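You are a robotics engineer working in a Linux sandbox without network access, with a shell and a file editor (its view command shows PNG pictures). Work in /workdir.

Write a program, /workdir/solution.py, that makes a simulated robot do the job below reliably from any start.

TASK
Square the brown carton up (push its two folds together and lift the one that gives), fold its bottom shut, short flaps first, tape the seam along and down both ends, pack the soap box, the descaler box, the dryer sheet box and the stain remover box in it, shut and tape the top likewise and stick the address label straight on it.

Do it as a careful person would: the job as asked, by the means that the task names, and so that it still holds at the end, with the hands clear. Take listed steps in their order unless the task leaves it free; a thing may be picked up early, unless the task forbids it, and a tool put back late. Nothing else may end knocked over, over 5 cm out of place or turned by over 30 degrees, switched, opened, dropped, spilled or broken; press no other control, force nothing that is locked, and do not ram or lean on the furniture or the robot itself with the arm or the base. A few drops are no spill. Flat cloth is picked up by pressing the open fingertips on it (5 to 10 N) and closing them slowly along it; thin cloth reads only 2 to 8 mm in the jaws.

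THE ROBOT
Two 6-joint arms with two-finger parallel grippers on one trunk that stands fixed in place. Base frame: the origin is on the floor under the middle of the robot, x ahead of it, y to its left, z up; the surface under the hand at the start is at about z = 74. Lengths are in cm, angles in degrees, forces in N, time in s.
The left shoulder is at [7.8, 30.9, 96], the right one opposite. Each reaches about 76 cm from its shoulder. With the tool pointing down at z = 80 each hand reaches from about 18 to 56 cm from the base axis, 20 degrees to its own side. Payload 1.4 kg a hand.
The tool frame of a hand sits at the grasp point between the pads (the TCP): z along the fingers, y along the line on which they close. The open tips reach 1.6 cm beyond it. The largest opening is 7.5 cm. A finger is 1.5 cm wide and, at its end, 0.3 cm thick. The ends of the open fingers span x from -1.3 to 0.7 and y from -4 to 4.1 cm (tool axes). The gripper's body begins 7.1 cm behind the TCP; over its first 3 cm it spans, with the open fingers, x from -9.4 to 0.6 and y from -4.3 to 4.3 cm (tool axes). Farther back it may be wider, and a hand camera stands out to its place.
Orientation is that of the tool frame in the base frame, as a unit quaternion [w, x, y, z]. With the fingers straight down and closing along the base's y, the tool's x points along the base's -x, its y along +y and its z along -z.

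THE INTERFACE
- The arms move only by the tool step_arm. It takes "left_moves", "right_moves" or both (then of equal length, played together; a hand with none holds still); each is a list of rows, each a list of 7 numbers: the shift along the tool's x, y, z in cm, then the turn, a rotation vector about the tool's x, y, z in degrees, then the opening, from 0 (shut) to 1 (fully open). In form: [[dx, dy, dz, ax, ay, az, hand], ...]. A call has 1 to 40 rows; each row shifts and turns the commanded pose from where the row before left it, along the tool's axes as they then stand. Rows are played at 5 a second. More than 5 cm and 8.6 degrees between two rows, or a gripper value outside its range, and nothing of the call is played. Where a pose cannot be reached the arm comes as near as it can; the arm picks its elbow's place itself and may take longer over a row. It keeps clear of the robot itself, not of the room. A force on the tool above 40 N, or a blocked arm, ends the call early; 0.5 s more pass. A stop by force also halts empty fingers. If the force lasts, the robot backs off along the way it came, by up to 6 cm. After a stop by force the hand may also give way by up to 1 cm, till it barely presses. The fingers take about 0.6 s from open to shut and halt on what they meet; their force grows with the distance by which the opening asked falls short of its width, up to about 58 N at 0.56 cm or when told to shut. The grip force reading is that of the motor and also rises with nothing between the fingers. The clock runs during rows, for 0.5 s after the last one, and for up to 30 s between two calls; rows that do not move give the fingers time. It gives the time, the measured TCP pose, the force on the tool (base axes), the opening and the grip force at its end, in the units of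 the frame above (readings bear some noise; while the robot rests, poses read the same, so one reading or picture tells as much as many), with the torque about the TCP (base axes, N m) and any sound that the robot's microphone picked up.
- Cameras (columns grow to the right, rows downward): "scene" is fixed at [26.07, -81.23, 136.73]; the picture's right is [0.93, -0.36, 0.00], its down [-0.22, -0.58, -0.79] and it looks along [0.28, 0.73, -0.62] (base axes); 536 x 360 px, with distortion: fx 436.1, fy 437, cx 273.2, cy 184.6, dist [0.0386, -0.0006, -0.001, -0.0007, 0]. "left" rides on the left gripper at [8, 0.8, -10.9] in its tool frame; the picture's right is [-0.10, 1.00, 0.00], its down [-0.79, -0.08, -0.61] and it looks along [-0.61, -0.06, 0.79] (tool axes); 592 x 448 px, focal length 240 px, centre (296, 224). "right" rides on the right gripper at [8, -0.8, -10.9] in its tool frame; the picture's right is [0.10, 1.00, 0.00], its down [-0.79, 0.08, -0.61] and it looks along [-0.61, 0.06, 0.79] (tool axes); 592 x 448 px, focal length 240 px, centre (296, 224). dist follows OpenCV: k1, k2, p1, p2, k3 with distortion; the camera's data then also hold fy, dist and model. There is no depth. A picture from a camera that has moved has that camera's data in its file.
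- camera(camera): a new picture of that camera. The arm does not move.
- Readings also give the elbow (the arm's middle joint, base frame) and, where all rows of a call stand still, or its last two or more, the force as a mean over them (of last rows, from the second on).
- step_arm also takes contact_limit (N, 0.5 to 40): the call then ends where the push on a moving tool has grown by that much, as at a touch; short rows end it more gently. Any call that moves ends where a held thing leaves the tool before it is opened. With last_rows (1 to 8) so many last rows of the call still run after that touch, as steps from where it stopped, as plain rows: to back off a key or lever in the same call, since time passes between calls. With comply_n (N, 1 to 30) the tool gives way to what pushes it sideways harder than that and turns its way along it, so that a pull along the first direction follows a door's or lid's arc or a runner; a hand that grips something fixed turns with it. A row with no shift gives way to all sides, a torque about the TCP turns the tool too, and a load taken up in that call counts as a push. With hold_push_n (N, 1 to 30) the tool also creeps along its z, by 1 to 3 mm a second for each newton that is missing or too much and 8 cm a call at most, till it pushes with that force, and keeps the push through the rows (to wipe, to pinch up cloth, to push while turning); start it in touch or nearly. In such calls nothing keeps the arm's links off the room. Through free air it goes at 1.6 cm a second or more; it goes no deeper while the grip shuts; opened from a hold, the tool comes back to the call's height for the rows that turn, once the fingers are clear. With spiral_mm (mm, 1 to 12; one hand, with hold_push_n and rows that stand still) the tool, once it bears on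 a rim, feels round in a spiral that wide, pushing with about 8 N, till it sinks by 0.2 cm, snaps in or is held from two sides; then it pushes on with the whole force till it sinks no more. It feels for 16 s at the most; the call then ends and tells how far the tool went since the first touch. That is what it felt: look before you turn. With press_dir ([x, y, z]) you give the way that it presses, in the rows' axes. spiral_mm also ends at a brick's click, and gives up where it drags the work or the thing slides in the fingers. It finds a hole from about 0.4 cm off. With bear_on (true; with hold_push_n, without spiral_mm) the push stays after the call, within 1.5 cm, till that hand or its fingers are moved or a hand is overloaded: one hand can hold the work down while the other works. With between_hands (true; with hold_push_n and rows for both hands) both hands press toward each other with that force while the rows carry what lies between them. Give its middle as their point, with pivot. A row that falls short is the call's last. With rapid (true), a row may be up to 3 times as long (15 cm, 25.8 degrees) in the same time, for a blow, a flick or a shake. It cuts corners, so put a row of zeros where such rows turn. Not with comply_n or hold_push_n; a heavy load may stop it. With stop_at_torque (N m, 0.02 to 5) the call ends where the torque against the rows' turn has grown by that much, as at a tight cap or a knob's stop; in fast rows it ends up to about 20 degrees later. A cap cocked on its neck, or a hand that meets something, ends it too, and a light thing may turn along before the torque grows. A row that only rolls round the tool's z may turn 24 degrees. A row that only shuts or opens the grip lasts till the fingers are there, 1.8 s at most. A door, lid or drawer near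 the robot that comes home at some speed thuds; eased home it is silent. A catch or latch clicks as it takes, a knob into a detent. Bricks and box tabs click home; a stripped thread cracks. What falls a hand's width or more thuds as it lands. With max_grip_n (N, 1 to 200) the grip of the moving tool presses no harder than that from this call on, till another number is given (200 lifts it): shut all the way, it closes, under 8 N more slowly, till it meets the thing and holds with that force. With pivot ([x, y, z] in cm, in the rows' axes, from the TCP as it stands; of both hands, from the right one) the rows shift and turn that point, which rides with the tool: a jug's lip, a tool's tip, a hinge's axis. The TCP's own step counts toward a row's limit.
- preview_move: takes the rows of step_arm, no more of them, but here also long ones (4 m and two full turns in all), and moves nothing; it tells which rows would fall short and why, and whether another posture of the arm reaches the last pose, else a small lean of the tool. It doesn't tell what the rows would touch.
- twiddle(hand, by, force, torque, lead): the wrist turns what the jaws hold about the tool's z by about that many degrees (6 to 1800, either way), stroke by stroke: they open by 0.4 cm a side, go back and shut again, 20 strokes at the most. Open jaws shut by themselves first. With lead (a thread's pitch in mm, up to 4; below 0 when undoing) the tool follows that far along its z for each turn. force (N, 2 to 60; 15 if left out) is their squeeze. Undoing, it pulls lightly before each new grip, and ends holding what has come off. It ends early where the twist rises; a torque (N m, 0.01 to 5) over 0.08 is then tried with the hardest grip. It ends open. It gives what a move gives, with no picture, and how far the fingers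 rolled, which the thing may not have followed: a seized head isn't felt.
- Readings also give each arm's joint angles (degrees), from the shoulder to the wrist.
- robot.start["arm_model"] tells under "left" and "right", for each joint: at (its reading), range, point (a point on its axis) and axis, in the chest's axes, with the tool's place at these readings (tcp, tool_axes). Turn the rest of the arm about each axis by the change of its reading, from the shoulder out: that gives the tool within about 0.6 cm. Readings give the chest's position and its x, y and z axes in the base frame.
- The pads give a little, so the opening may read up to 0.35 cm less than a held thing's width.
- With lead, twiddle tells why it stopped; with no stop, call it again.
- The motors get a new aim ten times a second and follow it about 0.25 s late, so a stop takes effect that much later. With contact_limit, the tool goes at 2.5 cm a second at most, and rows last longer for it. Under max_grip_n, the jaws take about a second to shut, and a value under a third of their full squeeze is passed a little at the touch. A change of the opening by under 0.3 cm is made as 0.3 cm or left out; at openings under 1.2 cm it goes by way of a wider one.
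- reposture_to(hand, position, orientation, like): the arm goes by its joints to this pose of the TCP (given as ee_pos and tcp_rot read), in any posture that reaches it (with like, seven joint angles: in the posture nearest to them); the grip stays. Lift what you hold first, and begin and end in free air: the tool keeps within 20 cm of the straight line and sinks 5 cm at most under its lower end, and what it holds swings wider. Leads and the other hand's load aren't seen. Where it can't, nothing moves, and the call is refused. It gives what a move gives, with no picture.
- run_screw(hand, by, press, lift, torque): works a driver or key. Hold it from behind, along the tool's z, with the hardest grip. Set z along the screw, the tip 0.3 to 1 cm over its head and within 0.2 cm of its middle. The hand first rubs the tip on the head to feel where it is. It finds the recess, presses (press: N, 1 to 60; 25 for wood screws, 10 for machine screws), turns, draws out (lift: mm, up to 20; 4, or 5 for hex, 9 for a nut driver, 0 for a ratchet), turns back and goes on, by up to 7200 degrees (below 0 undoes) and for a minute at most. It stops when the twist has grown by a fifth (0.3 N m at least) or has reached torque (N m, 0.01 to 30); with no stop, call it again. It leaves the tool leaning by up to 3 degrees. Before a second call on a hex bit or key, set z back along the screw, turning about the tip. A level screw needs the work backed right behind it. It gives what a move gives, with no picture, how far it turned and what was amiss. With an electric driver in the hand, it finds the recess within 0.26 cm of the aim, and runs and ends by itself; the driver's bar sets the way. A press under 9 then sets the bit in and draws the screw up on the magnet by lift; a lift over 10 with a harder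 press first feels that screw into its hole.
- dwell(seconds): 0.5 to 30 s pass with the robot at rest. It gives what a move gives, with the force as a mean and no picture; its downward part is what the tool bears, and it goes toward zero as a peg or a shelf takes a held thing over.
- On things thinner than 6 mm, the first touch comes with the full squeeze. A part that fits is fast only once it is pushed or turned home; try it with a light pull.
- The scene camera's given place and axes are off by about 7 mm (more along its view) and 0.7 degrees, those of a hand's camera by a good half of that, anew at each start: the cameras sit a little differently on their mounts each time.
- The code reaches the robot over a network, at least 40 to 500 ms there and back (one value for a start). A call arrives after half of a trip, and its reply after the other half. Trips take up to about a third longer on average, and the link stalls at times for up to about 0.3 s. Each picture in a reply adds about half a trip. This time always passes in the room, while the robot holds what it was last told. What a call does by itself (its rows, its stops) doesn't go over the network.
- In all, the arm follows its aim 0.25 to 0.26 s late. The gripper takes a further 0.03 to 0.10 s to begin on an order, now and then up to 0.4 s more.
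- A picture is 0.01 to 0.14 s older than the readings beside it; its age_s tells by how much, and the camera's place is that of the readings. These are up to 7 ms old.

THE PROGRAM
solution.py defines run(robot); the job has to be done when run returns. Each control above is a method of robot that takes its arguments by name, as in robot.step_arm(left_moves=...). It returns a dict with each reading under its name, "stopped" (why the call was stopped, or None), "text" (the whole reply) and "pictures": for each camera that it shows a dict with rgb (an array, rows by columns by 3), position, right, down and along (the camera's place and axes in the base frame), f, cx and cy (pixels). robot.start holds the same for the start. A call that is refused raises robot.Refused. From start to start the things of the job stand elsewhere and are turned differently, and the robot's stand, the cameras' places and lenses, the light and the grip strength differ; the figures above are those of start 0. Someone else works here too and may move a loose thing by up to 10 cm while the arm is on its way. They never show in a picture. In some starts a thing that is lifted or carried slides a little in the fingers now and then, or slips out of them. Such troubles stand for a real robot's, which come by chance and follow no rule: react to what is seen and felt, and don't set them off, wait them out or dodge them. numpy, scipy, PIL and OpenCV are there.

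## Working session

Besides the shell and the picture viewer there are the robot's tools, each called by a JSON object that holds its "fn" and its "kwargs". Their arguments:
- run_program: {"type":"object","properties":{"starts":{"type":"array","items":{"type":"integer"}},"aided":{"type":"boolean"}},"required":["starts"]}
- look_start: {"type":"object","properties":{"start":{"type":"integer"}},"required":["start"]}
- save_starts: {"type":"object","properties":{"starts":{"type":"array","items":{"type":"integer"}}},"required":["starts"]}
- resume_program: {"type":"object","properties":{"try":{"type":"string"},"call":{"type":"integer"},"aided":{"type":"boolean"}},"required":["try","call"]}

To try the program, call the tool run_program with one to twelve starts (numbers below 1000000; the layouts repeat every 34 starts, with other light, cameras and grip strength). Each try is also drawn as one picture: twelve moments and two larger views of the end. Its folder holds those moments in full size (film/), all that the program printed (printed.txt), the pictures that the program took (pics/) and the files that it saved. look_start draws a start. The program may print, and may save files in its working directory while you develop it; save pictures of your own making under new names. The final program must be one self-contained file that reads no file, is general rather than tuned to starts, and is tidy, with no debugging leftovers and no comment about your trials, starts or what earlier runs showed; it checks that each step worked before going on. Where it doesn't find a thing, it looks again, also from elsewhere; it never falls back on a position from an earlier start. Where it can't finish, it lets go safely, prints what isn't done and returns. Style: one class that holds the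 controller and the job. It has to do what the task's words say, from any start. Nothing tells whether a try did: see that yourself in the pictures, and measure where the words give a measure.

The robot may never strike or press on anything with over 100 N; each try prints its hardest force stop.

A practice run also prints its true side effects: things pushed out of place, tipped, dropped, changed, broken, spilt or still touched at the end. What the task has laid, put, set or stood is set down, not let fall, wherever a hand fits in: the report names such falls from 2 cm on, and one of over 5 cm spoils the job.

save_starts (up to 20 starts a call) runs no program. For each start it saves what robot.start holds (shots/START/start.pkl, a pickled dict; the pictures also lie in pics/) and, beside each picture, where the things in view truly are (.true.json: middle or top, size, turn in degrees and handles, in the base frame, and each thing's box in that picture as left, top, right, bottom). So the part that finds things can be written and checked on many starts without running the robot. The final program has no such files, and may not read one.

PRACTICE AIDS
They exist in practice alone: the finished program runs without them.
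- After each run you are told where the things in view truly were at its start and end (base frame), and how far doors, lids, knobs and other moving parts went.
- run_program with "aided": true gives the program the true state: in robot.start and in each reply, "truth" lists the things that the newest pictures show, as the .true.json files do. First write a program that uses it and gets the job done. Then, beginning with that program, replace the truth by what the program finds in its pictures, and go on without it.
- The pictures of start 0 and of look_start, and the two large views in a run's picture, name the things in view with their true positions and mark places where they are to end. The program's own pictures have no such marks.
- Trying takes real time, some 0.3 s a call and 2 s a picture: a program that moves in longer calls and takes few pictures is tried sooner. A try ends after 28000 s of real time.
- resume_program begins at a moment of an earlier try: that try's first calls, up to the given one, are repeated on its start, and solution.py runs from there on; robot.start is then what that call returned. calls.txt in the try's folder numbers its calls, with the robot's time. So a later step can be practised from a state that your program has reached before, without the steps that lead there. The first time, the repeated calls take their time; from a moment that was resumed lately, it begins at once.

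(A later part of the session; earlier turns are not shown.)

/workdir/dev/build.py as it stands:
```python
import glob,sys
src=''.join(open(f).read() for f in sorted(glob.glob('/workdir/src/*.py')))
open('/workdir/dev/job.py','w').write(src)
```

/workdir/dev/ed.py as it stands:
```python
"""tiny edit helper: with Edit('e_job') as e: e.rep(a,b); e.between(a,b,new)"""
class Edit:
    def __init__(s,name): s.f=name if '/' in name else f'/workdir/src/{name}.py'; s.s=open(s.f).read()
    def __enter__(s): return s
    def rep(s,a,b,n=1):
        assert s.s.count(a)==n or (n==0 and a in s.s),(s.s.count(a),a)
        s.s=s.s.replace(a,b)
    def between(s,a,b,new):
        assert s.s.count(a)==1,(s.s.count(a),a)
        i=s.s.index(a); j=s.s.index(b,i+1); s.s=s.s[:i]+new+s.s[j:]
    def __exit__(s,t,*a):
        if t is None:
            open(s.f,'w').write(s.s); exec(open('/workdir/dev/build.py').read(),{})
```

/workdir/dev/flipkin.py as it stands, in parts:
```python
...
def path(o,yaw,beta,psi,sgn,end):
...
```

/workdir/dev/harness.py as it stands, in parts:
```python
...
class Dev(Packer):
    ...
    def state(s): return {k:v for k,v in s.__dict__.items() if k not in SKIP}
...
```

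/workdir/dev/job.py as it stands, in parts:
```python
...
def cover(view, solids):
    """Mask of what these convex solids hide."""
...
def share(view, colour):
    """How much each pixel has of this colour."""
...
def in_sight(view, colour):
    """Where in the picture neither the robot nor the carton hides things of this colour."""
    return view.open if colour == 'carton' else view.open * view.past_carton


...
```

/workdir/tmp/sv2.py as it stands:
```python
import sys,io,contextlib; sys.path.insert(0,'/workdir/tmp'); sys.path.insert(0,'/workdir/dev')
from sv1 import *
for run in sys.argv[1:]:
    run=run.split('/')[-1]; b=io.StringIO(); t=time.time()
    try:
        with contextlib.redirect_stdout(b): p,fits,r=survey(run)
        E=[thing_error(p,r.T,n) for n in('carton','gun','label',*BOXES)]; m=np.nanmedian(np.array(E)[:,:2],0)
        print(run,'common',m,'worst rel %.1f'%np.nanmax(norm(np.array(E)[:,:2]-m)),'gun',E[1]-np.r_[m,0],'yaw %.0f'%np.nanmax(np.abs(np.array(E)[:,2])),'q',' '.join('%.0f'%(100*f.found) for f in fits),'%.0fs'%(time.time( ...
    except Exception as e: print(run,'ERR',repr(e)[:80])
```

```bash
cd /workdir && cat src/a_base.py src/c_control.py
```

```text
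"""Set up a flat carton, tape its bottom, pack four boxes, tape its top and label it.

Lengths are in cm, angles in degrees and forces in N, all in the base frame.
"""
import heapq
import re
from collections import Counter
from contextlib import suppress
from functools import partial
from itertools import accumulate, product, takewhile
from types import SimpleNamespace

import cv2
import numpy as np
from scipy.linalg import block_diag
from scipy.spatial.transform import Rotation

X, Y, Z = np.eye(3)
ZERO, EMPTY = np.zeros(3), np.zeros((0, 4))
LEFT, RIGHT = 'left', 'right'
OTHER = {LEFT: RIGHT, RIGHT: LEFT}
TABLE = 74.0


def vec(*values):
    return np.array(values, float)


def norm(v):
    return np.linalg.norm(v, axis=-1)


def sin(deg):
    return np.sin(np.radians(deg))


def cos(deg):
    return np.cos(np.radians(deg))


def heading(v):
    return np.degrees(np.arctan2(v[1], v[0]))


def wrap(deg, period=360):
    return (deg + period / 2) % period - period / 2


def spin(rotvec):
    return cv2.Rodrigues(np.radians(np.asarray(rotvec, float)))[0]


def rot(axis, deg):
    return spin(axis * deg)


def turn_between(a, b):
    """Rotation vector from a to b, in the axes of a."""
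    return np.degrees(Rotation.from_matrix(a.T @ b).as_rotvec())


def down(yaw=0, tilt=0, roll=0):
    """Tool pointing down, tilted towards the heading yaw; without roll the camera is behind."""
    return rot(Z, yaw) @ rot(Y, 180 - tilt) @ rot(Z, roll)


# The arms. Joints: yaw, shoulder, elbow, wrist pitch, wrist swing, roll.
MOUNT = {LEFT: vec(6, 30, 96), RIGHT: vec(6, -30, 96)}
UPPER_ARM, FOREARM, ELBOW_OFFSET, WRIST, STRETCH = 26.4, 24.5, 6.0, 7.4, 51.3
FLANGE = vec(4.4, 0, 16.62)
LOWEST, HIGHEST = vec(-148, -88, 25, -88, -88, -118), vec(148, 118, 175, 88, 88, 118)
STIFFNESS = vec(80, 80, 80, 10, 10, 10) * 100  # N cm per radian
MOST_LAG = (32, 15)  # turn and shift behind its aim at which an arm is not yet taken for blocked
TIP = vec(-0.3, 0, 1.6)
FINGER_BALLS = vec((-0.3, 0.2, 0.7, 1), (-0.9, 0.5, -1.5, 1.5), (-1.8, 0.9, -4, 2.3))
HAND_BALLS = vec((-2, 2.2, -8.3, 2.7), (-2, -2.2, -8.3, 2.7), (-7, 2.2, -8.3, 2.7), (-7, -2.2, -8.3, 2.7),
                 (-4.4, 0, -12.5, 3.5), (-4.4, 0, -16.6, 4), (1, 0, -11.6, 1.6), (4.5, 0, -11.6, 1.6),
                 (8.6, 0, -11.7, 2.4))
LINK_RADII = vec(4, 3.2, 4, 3.3, 3.3, 3.5, 4.5, 4, 4)
# What is learnt from pictures and touches: the offsets of the joints and of the cameras' mounts.
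OFFSETS = {LEFT: slice(0, 6), RIGHT: slice(6, 12)}
MOUNTS = {'scene': slice(12, 18), LEFT: slice(18, 24), RIGHT: slice(24, 30)}
ERRORS = vec(*(1.2, 2, 2.5, 2.5, 2.5, 1.5) * 2, *(0.5,) * 5, 0.9, *(0.3, 0.3, 0.3, 0.2, 0.2, 0.4) * 2)
TRUNK = [(vec(0, 0, 88.3), np.eye(3), vec(15.3, 40, 1.2))] + [(p - 3 * Z, np.eye(3), vec(5, 5, 4.5)) for p in MOUNT.values()]


def forward(hand, joints):
    """TCP position, tool axes and points along the links, for one posture or many."""
    q = np.moveaxis(np.asarray(joints, float), -1, 0)
    s, c = sin(q), cos(q)
    outward = np.stack([c[0], s[0], 0 * s[0]], -1)

    def ray(angle):
        return sin(angle)[..., None] * outward + cos(angle)[..., None] * Z

    forearm, pitch = ray(q[1] + q[2]), q[1] + q[2] + q[3]
    shoulder = MOUNT[hand] + 2 * outward
    elbow = shoulder + UPPER_ARM * ray(q[1])
    wrist = elbow + FOREARM * forearm + ELBOW_OFFSET * ray(q[1] + q[2] - 90)
    ahead, under, side = ray(pitch), ray(pitch + 90), np.stack([-s[0], c[0], 0 * s[0]], -1)
    swung = c[4, ..., None] * side + s[4, ..., None] * ahead
    axes = np.stack([c[5, ..., None] * under + s[5, ..., None] * swung, c[5, ..., None] * swung - s[5, ..., None] * under,
                     c[4, ..., None] * ahead - s[4, ..., None] * side], -1)
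    links = ([wrist + 3.7 * ahead, wrist + WRIST * ahead - 5.3 * under] + [wrist - d * forearm for d in (0, 7, 14, 21)]
             + [shoulder + t * (elbow - shoulder) for t in (1, 0.7, 0.4)])
    return wrist + WRIST * ahead + axes @ FLANGE, axes, np.stack(links, -2)


def inverse(hand, tcp, axes, farthest=np.inf):
    """Joint angles for a TCP pose, and how far they stay inside their limits."""
    w = tcp - axes @ FLANGE - MOUNT[hand]
    yaw = heading(w)
    m = rot(Z, -yaw) @ axes
    pitch = (heading((m[2, 2], m[0, 2])) + 90) % 360 - 90
    out, up = np.hypot(w[0], w[1]) - 2 - WRIST * sin(pitch), w[2] - WRIST * cos(pitch)
    span, lower = min(np.hypot(out, up), farthest), np.hypot(FOREARM, ELBOW_OFFSET)
    bend = np.degrees(np.arccos(np.clip((span**2 - UPPER_ARM**2 - lower**2) / (2 * UPPER_ARM * lower), -1, 1)))
    shoulder = heading((up, out)) - heading((UPPER_ARM + lower * cos(bend), lower * sin(bend)))
    elbow = bend + heading((FOREARM, ELBOW_OFFSET))
    q = vec(yaw, shoulder, elbow, pitch - shoulder - elbow,
            -np.degrees(np.arcsin(np.clip(m[1, 2], -1, 1))), heading((m[1, 1], m[1, 0])))
    return q, min((q - LOWEST).min(), (HIGHEST - q).min()) - 5 * max(0, span - UPPER_ARM - lower)


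def within_reach(hand, tcp, axes):
    """The pose itself or, where joints would be at their ends, the one that the arm takes instead."""
    return forward(hand, np.clip(inverse(hand, tcp, axes, STRETCH)[0], LOWEST + 1, HIGHEST - 1))[:2]


def one_row(start, goal):
    """As much of the way between two poses (tcp, axes, opening) as one row may go."""
    shift, turn = goal[0] - start[0], turn_between(start[1], goal[1])
    part = 1 / max(1, norm(shift) / 4.98, norm(turn) / 8.58)
    return start[0] + part * shift, start[1] @ spin(part * turn), goal[2]


def jacobian(hand, joints, point=ZERO):
    """Turn of the tool and shift of a point on it, for a degree of each joint."""
    tcp, r, _ = forward(hand, np.vstack([joints, joints + 0.01 * np.eye(6)]))
    at = tcp + r @ point
    return np.vstack([Rotation.from_matrix(r[1:] @ r[0].T).as_rotvec(degrees=True).T, (at[1:] - at[0]).T]) / 0.01


def pushing(hand, p, axes, force, moment=ZERO, point=TIP, max_lag=30):
    """Aim at which the soft arm, with its point held at p, exerts this force and moment (N cm)."""
    q = inverse(hand, p - axes @ point, axes)[0]
    rates = jacobian(hand, q, point)
    lag = np.degrees(np.r_[moment, np.degrees(force)] @ rates / STIFFNESS)
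    excess = max(1, np.abs(lag).max() / max_lag, norm(rates[:3] @ lag) / MOST_LAG[0], norm(rates[3:] @ lag) / MOST_LAG[1])
    tcp, r, _ = forward(hand, q + lag / excess)
    return tcp + r @ point, r


def box_distance(points, *boxes):
    """Distance of each point from the nearest of the boxes (centre, axes, half size)."""
    centres, axes, halves = map(np.array, zip(*boxes))
    d = np.abs(np.swapaxes(axes, 1, 2) @ (points.reshape(-1, 3).T - centres[..., None])) - halves[..., None]
    return (np.sqrt((np.maximum(d, 0)**2).sum(1)) + np.minimum(d.max(1), 0)).min(0).reshape(points.shape[:-1])


class Lost(RuntimeError):
    """What a hand held has left it."""


class Packer:
    def __init__(self, robot):
        self.robot = robot
        self.reading = robot.start
        self.errors = SimpleNamespace(mean=np.zeros(30), spread=np.diag(ERRORS**2))
        self.command = {hand: (*self.read_pose(hand), 1.0) for hand in OTHER}
        self.load = {hand: EMPTY for hand in OTHER}  # balls round what a hand holds
        self.obstacles = {}
        self.skew = FLAT_SKEW
        self.heard = ''
        self.sizes = dict(BOXES)  # length, width and height as the boxes lie
        self.misses = Counter()  # failed grasps, by box or by grip on the gun
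        self.filled = dict.fromkeys(QUARTERS, 0)
        self.casts, self.vague = {}, {}
        self.gun_moved = False
        self.random = np.random.default_rng(0)
        for hand in OTHER:  # the offsets turn the tool much more than they shift it
            links = np.zeros((3, 30))
            links[:, OFFSETS[hand]] = jacobian(hand, inverse(hand, vec(40, MOUNT[hand][1] / 2, 86), down())[0])[3:]
            self.learn(links, np.full(3, 0.5), ZERO)

    # ------------------------------------------------------------------ moving

    def learn(self, links, play, value, doubt=0):
        """Take in that links @ errors, but for some play, has this value."""
        mean, spread = self.errors.mean, self.errors.spread
        expected = links @ spread @ links.T + np.diag(play**2)
        gain = spread @ links.T @ np.linalg.inv(expected)
        self.errors = SimpleNamespace(mean=mean + gain @ (value - links @ mean),
                                      spread=spread + gain @ (doubt - expected) @ gain.T + 0.0003 * np.diag(ERRORS**2))

    def correct(self, hand, tcp, axes, sign=1):
        """The true pose that goes with a read one or, with sign -1, the other way round."""
        q = inverse(hand, tcp, axes)[0]
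        (p0, p1), (r0, r1), _ = forward(hand, [q, q + sign * self.errors.mean[OFFSETS[hand]]])
        return tcp + p1 - p0, r1 @ r0.T @ axes

    def read_pose(self, hand, reading=None):
        reading = reading or self.reading
        w, x, y, z = reading[hand + '_tcp_rot']
        return vec(*reading[hand + '_ee_pos']), Rotation.from_quat([x, y, z, w]).as_matrix()

    def pose(self, hand):
        return self.correct(hand, *self.read_pose(hand))

    def aim(self, hand, point=TIP):
        """Where the point is told to be, with the tool's axes and opening."""
        tcp, axes = self.correct(hand, *self.command[hand][:2])
        return tcp + axes @ point, axes, self.command[hand][2]

    def tip(self, hand, point=TIP):
        tcp, axes = self.pose(hand)
        return tcp + axes @ point

    def gap(self, hand):
        return self.reading[hand + '_finger_gap']

    def force(self, hand):
        return vec(*self.reading[hand + '_force'])

    def play(self, paths, **options):
        """Play lists of (tcp, axes, opening), one entry a row. False if the robot was stopped."""
        first = 0
        while first < len(next(iter(paths.values()))):
            poses = {hand: list(accumulate(path[first:first + 40], one_row, initial=self.command[hand])) for hand, path in paths.items()}
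            rows = {hand + '_moves': [np.r_[a[1].T @ (b[0] - a[0]), turn_between(a[1], b[1]), np.clip(b[2], 0, 1)].tolist()
                                      for a, b in zip(way, way[1:])] for hand, way in poses.items()}
            try:
                before, self.reading = self.reading, self.robot.step_arm(**rows, **options)
            except self.robot.Refused as refusal:
                raise RuntimeError(f'a move was refused: {refusal}')
            self.heard += self.reading.get('heard') or ''
            ended = re.search(r'(?:stopped in|as far as the arm can:) row (\d+)', self.reading['text'])
            played = int(ended[1]) if ended else 40
            first += played
            for hand, way in poses.items():
                self.command[hand] = way[min(played, len(way) - 1)]
            if stop := self.reading['stopped']:
                self.renew_aims({hand: self.reading if hand in paths else before for hand in OTHER}, [hand for hand in OTHER if hand not in paths])
                for hand in OTHER:
                    if len(self.load[hand]) and f'({hand} hand): the held thing left' in stop:
                        self.load[hand] = EMPTY
                        raise Lost(f'the {hand} hand lost what it held')
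                return False
            self.renew_aims({hand: self.reading for hand in paths if f'{hand} hand out of reach' in self.reading['text']})
        return True

    def renew_aims(self, readings, still=()):
        """A stop or a row that fell short has changed the aims. Fix them where the hands stood; a hand that held still then bears on as before."""
        aims = {hand: self.aim(hand) for hand in still}
        for hand, reading in readings.items():
            self.command[hand] = (*self.read_pose(hand, reading), self.command[hand][2])
            with suppress(self.robot.Refused):
                self.reading = self.robot.reposture_to(hand=hand, position=reading[hand + '_ee_pos'], orientation=reading[hand + '_tcp_rot'],
                                                       like=reading[hand + '_joint angles'])
        for hand, aim in aims.items():
            if norm(aim[0] - self.aim(hand)[0]) > 1.2:
                self.move(**{hand: aim}, step=1)

    def move(self, left=None, right=None, step=3, turn=7, wait=0, point=TIP, **options):
        """Straight moves through waypoints (place of the point, axes, opening); None keeps a part."""
        ways = {hand: way if isinstance(way, list) else [way]
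                for hand, way in ((LEFT, left), (RIGHT, right)) if way is not None}
        paths, wanted = {hand: [] for hand in ways}, {hand: self.aim(hand, point) for hand in ways}
        for index in range(max(map(len, ways.values()))):
            legs = {}
            for hand, way in ways.items():
                p, axes, opening = wanted[hand] = [old if new is None else new for new, old in
                                                   zip((*way[min(index, len(way) - 1)], None, None), wanted[hand])]
                p0, r0, g0 = (paths[hand] or [self.command[hand]])[-1]
                p1, r1 = self.correct(hand, p - axes @ point, axes, -1)
                legs[hand] = p0 + r0 @ point, p1 + r1 @ point - p0 - r0 @ point, r0, turn_between(r0, r1), g0, opening - g0
            count = max(max(norm(shift) / step, norm(rotvec) / turn, (norm(shift) + np.radians(norm(rotvec)) * norm(point)) / 4.9, 1)
                        for _, shift, _, rotvec, _, _ in legs.values())
            for hand, (p, shift, axes, rotvec, opening, widening) in legs.items():
                for t in np.linspace(0, 1, int(np.ceil(count - 1e-6)) + 1)[1:]:
                    turned = axes @ spin(rotvec * t)
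                    paths[hand].append((*within_reach(hand, p + shift * t - turned @ point, turned), opening + widening * t))
        return self.play({hand: path + path[-1:] * wait for hand, path in paths.items()}, **options)

    def reach(self, hand, *way, step=1.5, free=1, within=np.inf):
        """Go through the waypoints, making good at each what the friction of the joints leaves. False if held back."""
        lag = ZERO
        for p, *rest in way:
            for attempt in range(3):
                self.move(**{hand: (p + lag, *rest)}, step=step, turn=4.5 * step, wait=1)
                error = (p - self.tip(hand)) * free
                if norm(error) < 0.5:
                    break
                lag = np.clip(lag + 0.8 * error, -3, 3)
            if norm(error) > within:
                return False
        return True

    def grip(self, hand, opening, **options):
        return self.move(**{hand: (None, None, opening)}, wait=2, **options)

    def feel_table(self, hand):
        """Learn the hand's height from a fingertip that is pressed on the table."""
        tcp, axes = self.read_pose(hand)
        corner = min((vec(x, side * (self.gap(hand) / 2 + 0.3), TIP[2]) for x in (-1, 0.6) for side in (-1, 1)), key=lambda c: axes[2] @ c)
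        links = np.zeros((1, 30))
        links[0, OFFSETS[hand]] = jacobian(hand, inverse(hand, tcp, axes)[0], corner)[5]
        height = self.tip(hand, corner)[2]
        self.trace(f'table {hand} {height - TABLE:.2f} lag {height - self.aim(hand, corner)[0][2]:.2f}')
        if height - self.aim(hand, corner)[0][2] > 0.6 and abs(height - TABLE) < 1.2:
            self.learn(links, vec(0.12), vec(TABLE - tcp[2] - axes[2] @ corner))

    def balls(self, hand, joints, opening):
        """Centres and radii of balls that cover the arm, the hand and its load."""
        fingers = FINGER_BALLS + vec(0, 3.75 * opening, 0, 0)
        tool = np.vstack([fingers, fingers * vec(1, -1, 1, 1), HAND_BALLS, self.load[hand]])
        tcp, axes, links = forward(hand, joints)
        centres = tcp[..., None, :] + tool[:, :3] @ np.swapaxes(axes, -1, -2)
        return np.concatenate([centres, links], -2), np.r_[tool[:, 3], LINK_RADII]

    def posture(self, hand, p, axes, point=TIP):
        """The joint angles that bring the point to p, and how far the motors then are from their limits."""
        q, margin = inverse(hand, p - axes @ point, axes)
        read = q - self.errors.mean[OFFSETS[hand]]
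        return q, margin + min((read - LOWEST).min(), (HIGHEST - read).min()) - min((q - LOWEST).min(), (HIGHEST - q).min())

    def joints(self, hand):
        return inverse(hand, *self.command[hand][:2])[0] + self.errors.mean[OFFSETS[hand]]

    def clearance(self, hand, joints, opening, ignore=()):
        """Distance of the arm in these postures from everything known."""
        centres, radii = self.balls(hand, joints, opening)
        room = np.full(centres.shape[:-1], 20.0)
        if 'arm' not in ignore:
            other, other_radii = self.balls(OTHER[hand], self.joints(OTHER[hand]), self.command[OTHER[hand]][2])
            flat = centres.reshape(-1, 3)
            squares = (flat**2).sum(1)[:, None] + (other**2).sum(1) - 2 * flat @ other.T
            room = (np.sqrt(np.maximum(squares, 0)) - other_radii).min(1).reshape(room.shape) - 1.5
        if 'table' not in ignore:
            room = np.minimum(room, centres[..., 2] - TABLE)
        room = np.minimum(room, box_distance(centres, *TRUNK, *[box for name, box in self.obstacles.items() if name not in ignore]))
        return (room - radii).min(-1)

    def route(self, hand, goal, opening):
        """Joint corners of a short way to the goal posture that keeps clear of things, or None."""
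        start = self.joints(hand)
        weight = vec(1, 1, 1, 0.5, 0.4, 0.25)
        allowed = min(1.5, self.clearance(hand, np.array([start, goal]), opening).min() - 0.4)

        def rate(vias):
            ends = np.broadcast_to([start, goal], (len(vias), 2, 6))
            corners = np.concatenate([ends[:, :1], vias, ends[:, 1:]], 1)
            legs = np.diff(corners, axis=1)
            lengths = norm(legs * weight)
            samples = corners[:, :-1, None] + legs[:, :, None] * np.linspace(0, 1, 13)[1:, None]
            room = self.clearance(hand, samples.reshape(-1, 6), opening).reshape(samples.shape[:3])
            nearness = (np.maximum(3.5 - room, 0).mean(2) * lengths).sum(1)
            cost, worst = lengths.sum(1) + 3 * nearness, room.min((1, 2))
            if len(self.load[hand]):  # what is held is carried low
                tcp, axes, _ = forward(hand, samples[:, :, 1::2].reshape(len(vias), -1, 6))
                middle = tcp + axes @ self.load[hand][:, :3].mean(0)
                cost += ((middle[:, 1:, 2] - TABLE) * (norm(np.diff(middle, axis=1)) + np.repeat(lengths, 6, 1)[:, 1:] / 20)).sum(1) / 4
            return cost + 300 * np.maximum(allowed - worst, 0), worst

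        best = start + (goal - start) * vec(0.25, 0.5, 0.75)[:, None]
        (cost,), (worst,) = rate(best[None])
        for attempt in range(24):
            if (worst > 3 and not len(self.load[hand])) or (attempt >= 8 and worst >= allowed):
                break
            spread = (20, 14, 10, 7, 5, 12, 4, 3)[attempt % 8] / weight
            noise = self.random.normal(size=(50, 3, 6)) * 0.5 + self.random.normal(size=(50, 1, 6)) * 0.7
            vias = np.clip(best + noise * spread * self.random.random((50, 3, 1)), LOWEST + 7, HIGHEST - 7)
            costs, worsts = rate(vias)
            i = costs.argmin()
            if costs[i] < cost:
                best, cost, worst = vias[i], costs[i], worsts[i]
        return np.vstack([start, best, goal]) if worst >= allowed else None

    def travel(self, hand, p, axes, opening=None, point=TIP, speed=1.0):
        """Go through free air to a pose, round whatever is in the way."""
        opening = self.command[hand][2] if opening is None else opening
        goal, margin = self.posture(hand, p, axes, point)
        for attempt in range(3):
            corners = self.route(hand, goal, max(opening, self.command[hand][2])) if margin > -3 else None
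            if corners is None:
                raise RuntimeError(f'the {hand} arm has no clear way to {np.round(p)}')
            if self.follow(hand, corners, opening, speed / (1 + attempt)):
                return
            self.move(**{hand: (self.tip(hand) + 5 * Z, None)}, step=1.5)
        raise RuntimeError(f'the {hand} arm was stopped on its way')

    def follow(self, hand, corners, opening, speed):
        fine = np.vstack([corners[0]] + [np.linspace(a, b, 40)[1:] for a, b in zip(corners, corners[1:])])
        tcp, r, _ = forward(hand, fine)
        turned = np.degrees(Rotation.from_matrix(np.swapaxes(r[:-1], 1, 2) @ r[1:]).magnitude())
        rows = np.r_[0, np.cumsum(np.maximum(norm(np.diff(tcp, axis=0)) / 4.2, turned / 7.8) / speed + 1e-6)]
        picks = np.linspace(0, rows[-1], int(rows[-1]) + 2)[1:]
        tcp, r, _ = forward(hand, np.column_stack([np.interp(picks, rows, joint) for joint in fine.T]))
        return self.move(**{hand: [(*pose, opening) for pose in zip(tcp, r)]}, step=4.9, turn=8.5, point=ZERO)
```

```bash
cd /workdir && export OMP_NUM_THREADS=1 OPENBLAS_NUM_THREADS=1 && cat > tmp/e1.py <<'EOF'
import sys; sys.path.insert(0,'/workdir/dev')
from ed import Edit
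with Edit('b_vision') as e:
    e.rep("""    plain, covariance = np.concatenate([plain for *_, plain in matches]), np.linalg.inv(normal)
    return SimpleNamespace(values=state[:count], doubt=np.sqrt(np.diag(covariance))[:count], views=fitted,
                           lesson=(links, play, state[count:], covariance[count:, count:]),
                           found=((plain > 0.25) & (np.abs(misses + slopes @ step) < 1.8)).sum() / (len(plain) + 5))
""","""    plain, covariance = np.concatenate([plain for *_, plain in matches]), np.linalg.inv(normal)
    found = ((plain > 0.25) & (np.abs(misses + slopes @ step) < 1.8)).sum() / (len(plain) + 5)
    if colour in BOXES:  # the white on another box can give much the same outline
        found *= min(1, filling(fitted, colour, shape(state[:count])) / 0.15)
    return SimpleNamespace(values=state[:count], doubt=np.sqrt(np.diag(covariance))[:count], views=fitted, found=found,
                           lesson=(links, play, state[count:], covariance[count:, count:]))
""")
    e.rep("""def locate(views""","""def filling(views, colour, solids):
    \"\"\"The share of the solids' silhouettes that has this colour.\"\"\"
    masks = [cover(view, solids) * in_sight(view, colour) for view in views]
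    return sum((mask * share(view, colour)).sum() for mask, view in zip(masks, views)) / max(1, sum(mask.sum() for mask in masks))


def locate(views""")
EOF
python tmp/e1.py && (time python tmp/sv2.py $(cat tmp/svruns.txt)) 2>&1 | tail -40
```

```text
086_start21 common [-0.2 -0.2] worst rel 0.4 gun [-0.2  0.4  1.6] yaw 2 q 96 81 95 93 78 93 89 4s
086_start25 common [0.1 0.2] worst rel 0.6 gun [0.4 0.2 0.5] yaw 1 q 93 72 93 79 67 90 69 63 69 4s
086_start27 common [-0.   0.3] worst rel 1.1 gun [1.1 0.1 1.4] yaw 2 q 96 84 94 93 65 94 71 61 3s
086_start3 common [-0.8  0.2] worst rel 0.5 gun [0.3 0.  1.1] yaw 1 q 98 82 89 81 66 89 91 57 4s
086_start34 common [-1.2  0.5] worst rel 0.6 gun [nan nan nan] yaw 2 q 94 83 95 88 66 86 80 65 4s
086_start6 common [-0.6  0.1] worst rel 0.6 gun [0.5 0.2 0.7] yaw 3 q 93 81 94 93 84 86 87 4s
092_start341 common [-0.5 -0.2] worst rel 0.4 gun [ 0.3 -0.2  0.2] yaw 1 q 93 80 91 80 78 95 91 4s
092_start342 common [0.1 0. ] worst rel 0.3 gun [0.3 0.2 0.5] yaw 5 q 94 82 92 84 58 96 54 57 54 5s
092_start345 common [-0.5 -0.2] worst rel 0.3 gun [nan nan nan] yaw 1 q 96 77 93 87 83 96 91 3s
092_start348 common [ 0.4 -0.4] worst rel 0.5 gun [-0.   0.   0.1] yaw 0 q 83 82 95 97 73 95 91 3s
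092_start350 common [0.5 0. ] worst rel 0.3 gun [-0.1 -0.3  0.1] yaw 1 q 95 79 96 94 91 94 76 3s
092_start351 common [-0.6  0.5] worst rel 0.4 gun [nan nan nan] yaw 2 q 98 78 95 77 62 82 95 61 3s
092_start353 common [-0.7 -0.9] worst rel 0.6 gun [-0.5  0.2  0.1] yaw 2 q 96 79 93 95 61 70 76 60 3s
092_start364 common [-1.4 -0.4] worst rel 0.6 gun [0.6 0.2 0.8] yaw 1 q 97 78 91 86 79 95 88 3s
092_start366 common [-0.  -0.1] worst rel 0.5 gun [0.  0.  0.6] yaw 1 q 97 83 93 88 82 86 67 67 4s
092_start367 common [0.2 0.3] worst rel 1.4 gun [1.4 0.3 2. ] yaw 2 q 95 79 95 94 58 96 68 57 68 4s
092_start368 common [-0.3  0.4] worst rel 0.5 gun [0.5 0.2 0.5] yaw 1 q 93 83 93 93 62 93 95 60 4s
092_start369 common [-0.3  0.1] worst rel 0.5 gun [0.4 0.3 0.4] yaw 2 q 87 81 92 84 78 84 66 66 3s
095_start348 common [ 0.4 -0.5] worst rel 0.5 gun [-0.   0.   0.1] yaw 1 q 81 85 95 97 71 95 91 3s
095_start369 common [-0.3  0.1] worst rel 0.6 gun [0.5 0.3 0.6] yaw 2 q 94 82 92 83 77 84 66 66 3s
095_start374 common [-1.4  0.1] worst rel 0.2 gun [nan nan nan] yaw 1 q 96 79 93 88 86 89 85 3s
095_start383 common [-0.9 -0.3] worst rel 0.5 gun [0.  0.2 1.3] yaw 2 q 90 78 96 88 59 84 95 56 4s
095_start386 common [-0.1 -0.7] worst rel 1.0 gun [ 0.6 -0.7 -0.6] yaw 3 q 97 71 94 85 78 90 80 3s
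095_start388 common [-1.  0.] worst rel 0.8 gun [0.8 0.  2.4] yaw 2 q 83 81 93 90 78 86 67 67 3s
095_start389 ERR AssertionError()
095_start393 common [ 0.1 -0.3] worst rel 0.3 gun [ 0.3 -0.   0.2] yaw 1 q 97 83 94 89 70 94 66 68 66 3s
095_start404 common [-0.8 -0.4] worst rel 0.2 gun [nan nan nan] yaw 1 q 96 85 95 91 85 95 73 3s
095_start405 common [ 0.1 -0.3] worst rel 0.6 gun [0.4 0.4 0.9] yaw 2 q 84 83 92 70 69 89 96 64 4s

real	1m42.208s
user	1m35.867s
sys	0m3.934s
```

```bash
cd /workdir && sed -n 1,240p src/e_job.py
```

```text
    # ------------------------------------------------------------------ the carton's state

    def choose_spot(self):
        """Where the carton is worked on: in reach of both hands, on the table and clear of the gun."""
        self.spot = (np.clip(self.table_edge + 12, 41, 45), np.clip(self.gun[1] + 19.5, -21, -16))
        self.taping_spot = (min(self.spot[0] + 1, 44), self.spot[1])
        self.lying_spot = (np.clip(self.table_edge + 21, 43.5, 46), -16)
        self.folding_spot = (max(self.table_edge + 9.2, 39), max(self.table_edge - 43, -13), FOLD_YAW)

    def set_carton(self, centre=None, axes=None, skew=None, upper=None, lower=None):
        """Note the carton's pose, its skew from square and the flap angles at its two ends."""
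        for name, value in (('centre', centre), ('axes', axes), ('skew', skew), ('upper', upper), ('lower', lower)):
            if value is not None:
                setattr(self, name, value)
        high, low = (HALF_HIGH + 0.3 + FLAP * max(0, cos(min(flaps))) for flaps in (self.upper, self.lower))
        half = vec(HALF_LONG + 0.2 + HALF_SHORT * abs(sin(self.skew)), HALF_SHORT * cos(self.skew) + 0.3, (high + low) / 2)
        self.obstacles['carton'] = (self.centre + self.axes[:, 2] * (high - low) / 2, self.axes, half)

    def at(self, u, v, w):
        """A point of the carton, measured from the middle between the upper short flaps' hinges."""
        return self.centre + self.axes @ vec(u + v * sin(self.skew), v * cos(self.skew), w + SHORT_HINGE)

    def strayed(self, place, yaw, allowed):
        return norm(self.centre[:2] - place) > allowed or abs(heading(self.axes[:, 0]) - yaw) > 10

    def rate(self, hand, options, poses, ignore=(), room=1.5):
        """Of the (cost, option) pairs, the best one, counting how well its poses (tip, axes, opening) are in reach and clear."""
        best_cost, best = np.inf, None
        for cost, option in sorted(options, key=lambda pair: pair[0]):
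            trouble = 0
            for p, axes, opening in poses(option):
                q, margin = self.posture(hand, p, axes)
                gap = self.clearance(hand, q, opening, ignore) if margin > 2 else -np.inf
                trouble = max(trouble, 0.015 * max(0, 18 - margin)**2 + 3 * max(0, room - gap)**2)
                if cost + trouble >= best_cost:
                    break
            else:
                best_cost, best = cost + trouble, option
        return best_cost, best

    def choose(self, hand, *choice, **how):
        option = self.rate(hand, *choice, **how)[1]
        if option is None:
            raise RuntimeError(f'the place is out of the {hand} hand\'s reach')
        return option

    # ------------------------------------------------------------------ squaring up

    def square_up(self):
        for failed, (spread, squeeze) in enumerate(((1.45, 27), (1.45, 27), (1.0, 20), (1.9, 27), (0.6, 24), (1.45, 18), (2.3, 24))):
            for slid in range(3):
                if self.plan_squaring()[0] < 5 + 5 * slid - 2 * failed or not self.slide_flat_carton():
                    break
                self.clear_space()
            if self.open_tube(spread, squeeze):
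                return
            self.find_flat_carton()
            self.clear_space()
        raise RuntimeError('the folds did not give')

    def plan_squaring(self):
        """How awkward the folds are to reach; where along the left one to push and with what axes; the right hand's axes."""
        frame, fold = self.fold_frame()
        options = [(0.1 * abs(x) + 0.15 * abs(tilt - 29) + 0.05 * abs(ahead), (x, rot(X, -tilt) @ down(0, ahead)))
                   for x in (0, -1.5, 1.5, -3, 3) for tilt in (29, 25, 34) for ahead in (0, 10, -10)]
        left = self.rate(LEFT, options, lambda o: [(fold + frame @ vec(o[0], y, 0.3), frame @ o[1], 0) for y in (0, 1.5)], ('carton', 'table', 'arm'))
        x = left[1][0] / 2 if left[1] else 0
        options = [(0.1 * ahead + 0.3 * (25 - tilt), rot(X, tilt) @ down(0, ahead)) for tilt in (25, 20, 15) for ahead in (0, 8, 16, 24, 32)]
        right = self.rate(RIGHT, options, lambda tool: [(fold + frame @ vec(x, y, z), frame @ tool, 0.2) for y, z in ((-38, 6), (-37, 1), (-24, 16))],
                          ('carton', 'table', 'arm'), 0.5)
        if right[1] is None:
            return np.inf, None, None
        p = fold + frame @ vec(x, -36, 1)
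        softness = norm(pushing(RIGHT, p, frame @ right[1], frame[:, 1])[0] - p)  # a soft posture cannot push hard
        return left[0] + right[0] + 100 * max(0, softness - 0.63), left[1], right[1]

    def slide_flat_carton(self):
        """Drag the flat carton under both hands' fingertips to where its folds are easier to reach. False if there is no such place."""
        start = vec(*self.centre[:2], heading(self.axes[:, 0]))
        others = [box for name, box in self.obstacles.items() if name != 'carton']
        sheet = vec(*product(np.linspace(-18, 18, 13), np.linspace(-12.4, 12.4, 9), [0]))

        def place(pose, points):
            return vec(*pose[:2], TABLE + 1) + points @ rot(Z, pose[2]).T

        def cost(goal):
            if min(box_distance(place(start + (goal - start) * t, sheet), *others).min() - t for t in (0.3, 0.6, 1)) < 0:
                return np.inf
            self.take_carton_pose(*goal, FLAT_SKEW)
            return self.plan_squaring()[0] + 0.25 * norm((goal - start) * vec(1, 1, 0.2)) + max(0, self.table_edge + 14 - goal[0])

        goals = [start + step for step in product((0, -3, -6, -9), (0, -3, 3, -6, 6), vec(0, 0.5, 1) * (FOLD_YAW - start[2]))]
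        goal = min(goals, key=cost)
        self.take_carton_pose(*start, FLAT_SKEW)
        if goal is goals[0]:
            return False
        grips = {}
        for hand, side in ((LEFT, 1), (RIGHT, -1)):
            options = [(0.3 * (15 - u) + 0.2 * v + 0.04 * tilt, (vec(side * u, v, 0), down(heading(self.centre - MOUNT[hand]), tilt)))
                       for u in (15, 12, 9) for v in (0, 3, 8) for tilt in (10, 25, 40)]
            grips[hand] = self.choose(hand, options, lambda o: [(place(pose, o[0]), o[1], 0) for pose in (start, goal)], ('carton', 'table', 'arm'))
            self.travel(hand, place(start, grips[hand][0]) + 5 * Z, grips[hand][1], 0)

        def pressed(hand, t, force):
            point, axes = grips[hand]
            pull = place(goal, point) - place(start, point)
            return pushing(hand, place(start + (goal - start) * t, point), axes, force * (0.4 * (t > 0) * pull / max(norm(pull), 2) - Z))

        self.move(**{hand: [pressed(hand, t, force) for t, force in ((0, 0), (0, 7), (0.1, 7), (0.5, 7), (1, 7))] for hand in OTHER}, step=0.8, wait=2)
        self.move(**{hand: [(self.tip(hand) + rise * Z, grips[hand][1]) for rise in (0, 6)] for hand in OTHER}, step=1.5)
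        self.find_flat_carton(self.look_at_carton())
        return True

    def open_tube(self, spread, squeeze):
        """Push the folds together, lift the right one and bend the creases past square."""
        frame, left_fold = self.fold_frame()
        cost, left_grip, right_tool = self.plan_squaring()
        if cost > 45:
            raise RuntimeError('the folds are out of reach')
        x, left_tool = left_grip

        def place(x, y, z):
            return left_fold + frame @ vec(x, y, z)

        corner = TIP + (spread / 2 + 0.3) * Y
        seam = (spread + 0.6) * right_tool[2, 1]

        def left(y, force):
            return pushing(LEFT, place(x, y, 0.2), frame @ left_tool, frame @ force)

        def right(y, z, force):
            p, axes = pushing(RIGHT, place(x / 2, y, z), frame @ right_tool, frame @ force, point=corner)
            return p + axes @ (TIP - corner), axes

        self.travel(RIGHT, place(x / 2, -37.7, 6), frame @ right_tool, spread / 7.5, corner)
        self.travel(LEFT, place(x, 1.5, 6), frame @ left_tool, 0)
        planned = left_fold
        if not self.glance(LEFT, RIGHT):
            return False
        self.set_carton(skew=FLAT_SKEW)
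        frame, left_fold = self.fold_frame()
        if norm(left_fold - planned) > 3:
            return False
        self.move([left(1.5, Z), left(1.5, -6 * Z)], [right(-37.7, seam + 1, ZERO), right(-37.7, seam, -6 * Z)], step=1, wait=1)
        self.feel_table(LEFT)
        self.feel_table(RIGHT)
        floor = self.tip(LEFT)[2]
        self.move([left(0, -3 * Y - 7 * Z), left(0, -10 * Y - 7 * Z)],
                  [right(-35.8, seam, 2 * Y - 4 * Z), right(-35.4, seam, 10 * Y - 3 * Z)], step=0.6, wait=2)
        start, contact = frame.T @ (self.tip(LEFT) - left_fold), frame.T @ (self.tip(RIGHT, corner) - left_fold)

        def arc(angle, force, radius=15):
            p = contact + vec(0, 15 - radius * cos(angle), radius * sin(angle) - 15 * sin(2))
            return p[1], p[2], force * (start - p) * vec(0, 1, 1) / norm(start - p)

        def lift(*steps):
            """Go through these angles with these forces. The distance of the tips then, 0 after a stop."""
            moved = self.move([left(start[1], -0.85 * force * Y - 7 * Z) for _, force in steps], [right(*arc(*s)) for s in steps], step=1, wait=2)
            self.trace(f'span {norm(self.tip(RIGHT, corner) - self.tip(LEFT)):.1f}')
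            return moved * norm(self.tip(RIGHT, corner) - self.tip(LEFT))

        # Tips that ride up or come too close have slipped; tips that stay apart lift a carton that is still flat.
        self.trace(f'span {norm(contact - start):.1f} rise {self.tip(LEFT)[2] - floor:.2f}')
        touching = self.tip(LEFT)[2] < floor + 0.6 and norm(contact - start) > 33.3
        pressed = touching and lift((2, squeeze)) > 32 and lift((6, squeeze), (12, squeeze))
        lifted = pressed > 31.5 and lift((20, 0.8 * squeeze), (32, 0.55 * squeeze))
        if not 30.5 < lifted < pressed + 0.15:
            if lifted > 30.5:
                lift((15, 12), (2, 8))
            self.leave_folds()
            return False
        steps = [(45, 8), (60, 4), (75, 2), (90, 1), (105, 1), (118, 1)]
        self.move([left(start[1], -force * Y - 3 * Z) for _, force in steps], [right(*arc(a, f, 14.5)) for a, f in steps], step=1.2, wait=1)
        aside = self.choose(LEFT, [(0.1 * back, place(x - back, 14, 12)) for back in (0, 4, 8, 12, 16)],
                          lambda p: [(p, frame @ left_tool, 0)], ('carton', 'arm'))
        self.move(left=[(place(x, 5, 6), frame @ left_tool), (aside, None)])
        self.move(right=[right(*arc(a, 0, 14)[:2], -3 * Z) for a in (126, 134, 140)], step=1, wait=10)
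        self.move(right=[right(*arc(a, 0, radius)) for a, radius in ((130, 14.5), (118, 14.8), (106, 15.2), (94, 16), (78, 17.5), (55, 19))], step=1.5)
        self.set_carton(place(0, -11, HALF_SHORT), skew=6)
        with suppress(RuntimeError):
            self.see_carton(skews=(0, -12, 12, 24))
            return True
        return False

    def fold_frame(self):
        """Axes of the flat carton, y towards its left fold, and the middle of that fold."""
        frame = rot(Z, heading(self.axes[:, 0]) - 90)
        return frame, vec(*self.centre[:2], TABLE) + sum(CREASES) * frame[:, 1]

    def leave_folds(self):
        outward = self.axes[:, 0]
        self.move(*[[(self.tip(hand) + side * outward + rise * Z, self.pose(hand)[1]) for rise in (0, 8)]
                    for hand, side in ((LEFT, 1), (RIGHT, -1))], step=1.5)

    def bring_to_work_spot(self):
        """Slide the lying tube, held low between the fingertips, to the free part of the table."""
        yaw, foot = heading(self.axes[:, 0]), HALF_SHORT * sin(self.skew)
        start, goal = vec(*self.centre[:2], TABLE + 1.6) + self.axes[:, 0] * foot, vec(*self.lying_spot, TABLE + 1.6)
        if norm(goal - start) > 2.5 or abs(yaw - FOLD_YAW) > 5:
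            self.carry([(start + (goal - start) * t, yaw + (FOLD_YAW - yaw) * t, 0, 5) for t in (0, 0.33, 0.67, 1)], self.skew)
            self.set_carton(vec(goal[0], goal[1] - foot, self.centre[2]), rot(Z, FOLD_YAW) @ rot(X, -90))
            self.see_carton(skews=(0, -12, 12))

    def stand_up(self):
        for attempt in range(4):
            self.bring_to_work_spot()
            self.lift_by_flap()
            self.see_how_it_lies()
            if self.axes[2, 2] > 0.5:
                return
        raise RuntimeError('the carton did not stand up')

    def lift_by_flap(self):
        """Lift the lying tube by its upper bottom flap and stand it on its other end."""
        frame = rot(Z, heading(self.axes[:, 0]) - 90)
        reach = HALF_HIGH + FLAP
        pivot = vec(*self.centre[:2], TABLE) + frame @ vec(reach, -1, 0)
        edge = vec(-2 * reach, 0, 2 * HALF_SHORT * cos(self.skew) - 0.2)

        def tool(pitch):
            return frame @ rot(Y, pitch - 90) @ down(90, 33)

        def scoop(pitch):
            opening = 1 - pitch / 50
            return (pivot + frame @ (rot(Y, pitch) @ edge + rot(Y, 45) @ vec(3.7, 0, 3.75 * opening)), tool(45), opening)

        first = scoop(0)[0] - 1.2 * Z
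        self.travel(RIGHT, first + vec(-8, -1.5, 3.5), tool(45), 1)
        self.reach(RIGHT, (first + vec(-5.5, -1, 2.5),), (first,))
        self.move(right=[scoop(pitch) for pitch in range(5, 46, 5)], step=2, wait=1)
        self.grip(RIGHT, 0)
        held, caught = scoop(45)[0], self.pinches(RIGHT)
        self.set_carton(vec(self.folding_spot[0], -13, TABLE + reach), rot(Z, FOLD_YAW))
        end = self.at(CREASES[1] * sin(self.skew) - 1, -7.5, 4)
        way = [(held + vec(-3, 0, 2), tool(53)), (end + vec(-2, 0, 3.5), tool(75)), (end + 1.2 * Z, self.axes @ rot(X, -4) @ down(0, 33))]
        if caught and self.move(right=way, step=1.5, turn=4, wait=1):
            self.move(right=(end, None), step=1, wait=1)
            self.leave_far_flap()
        else:
```

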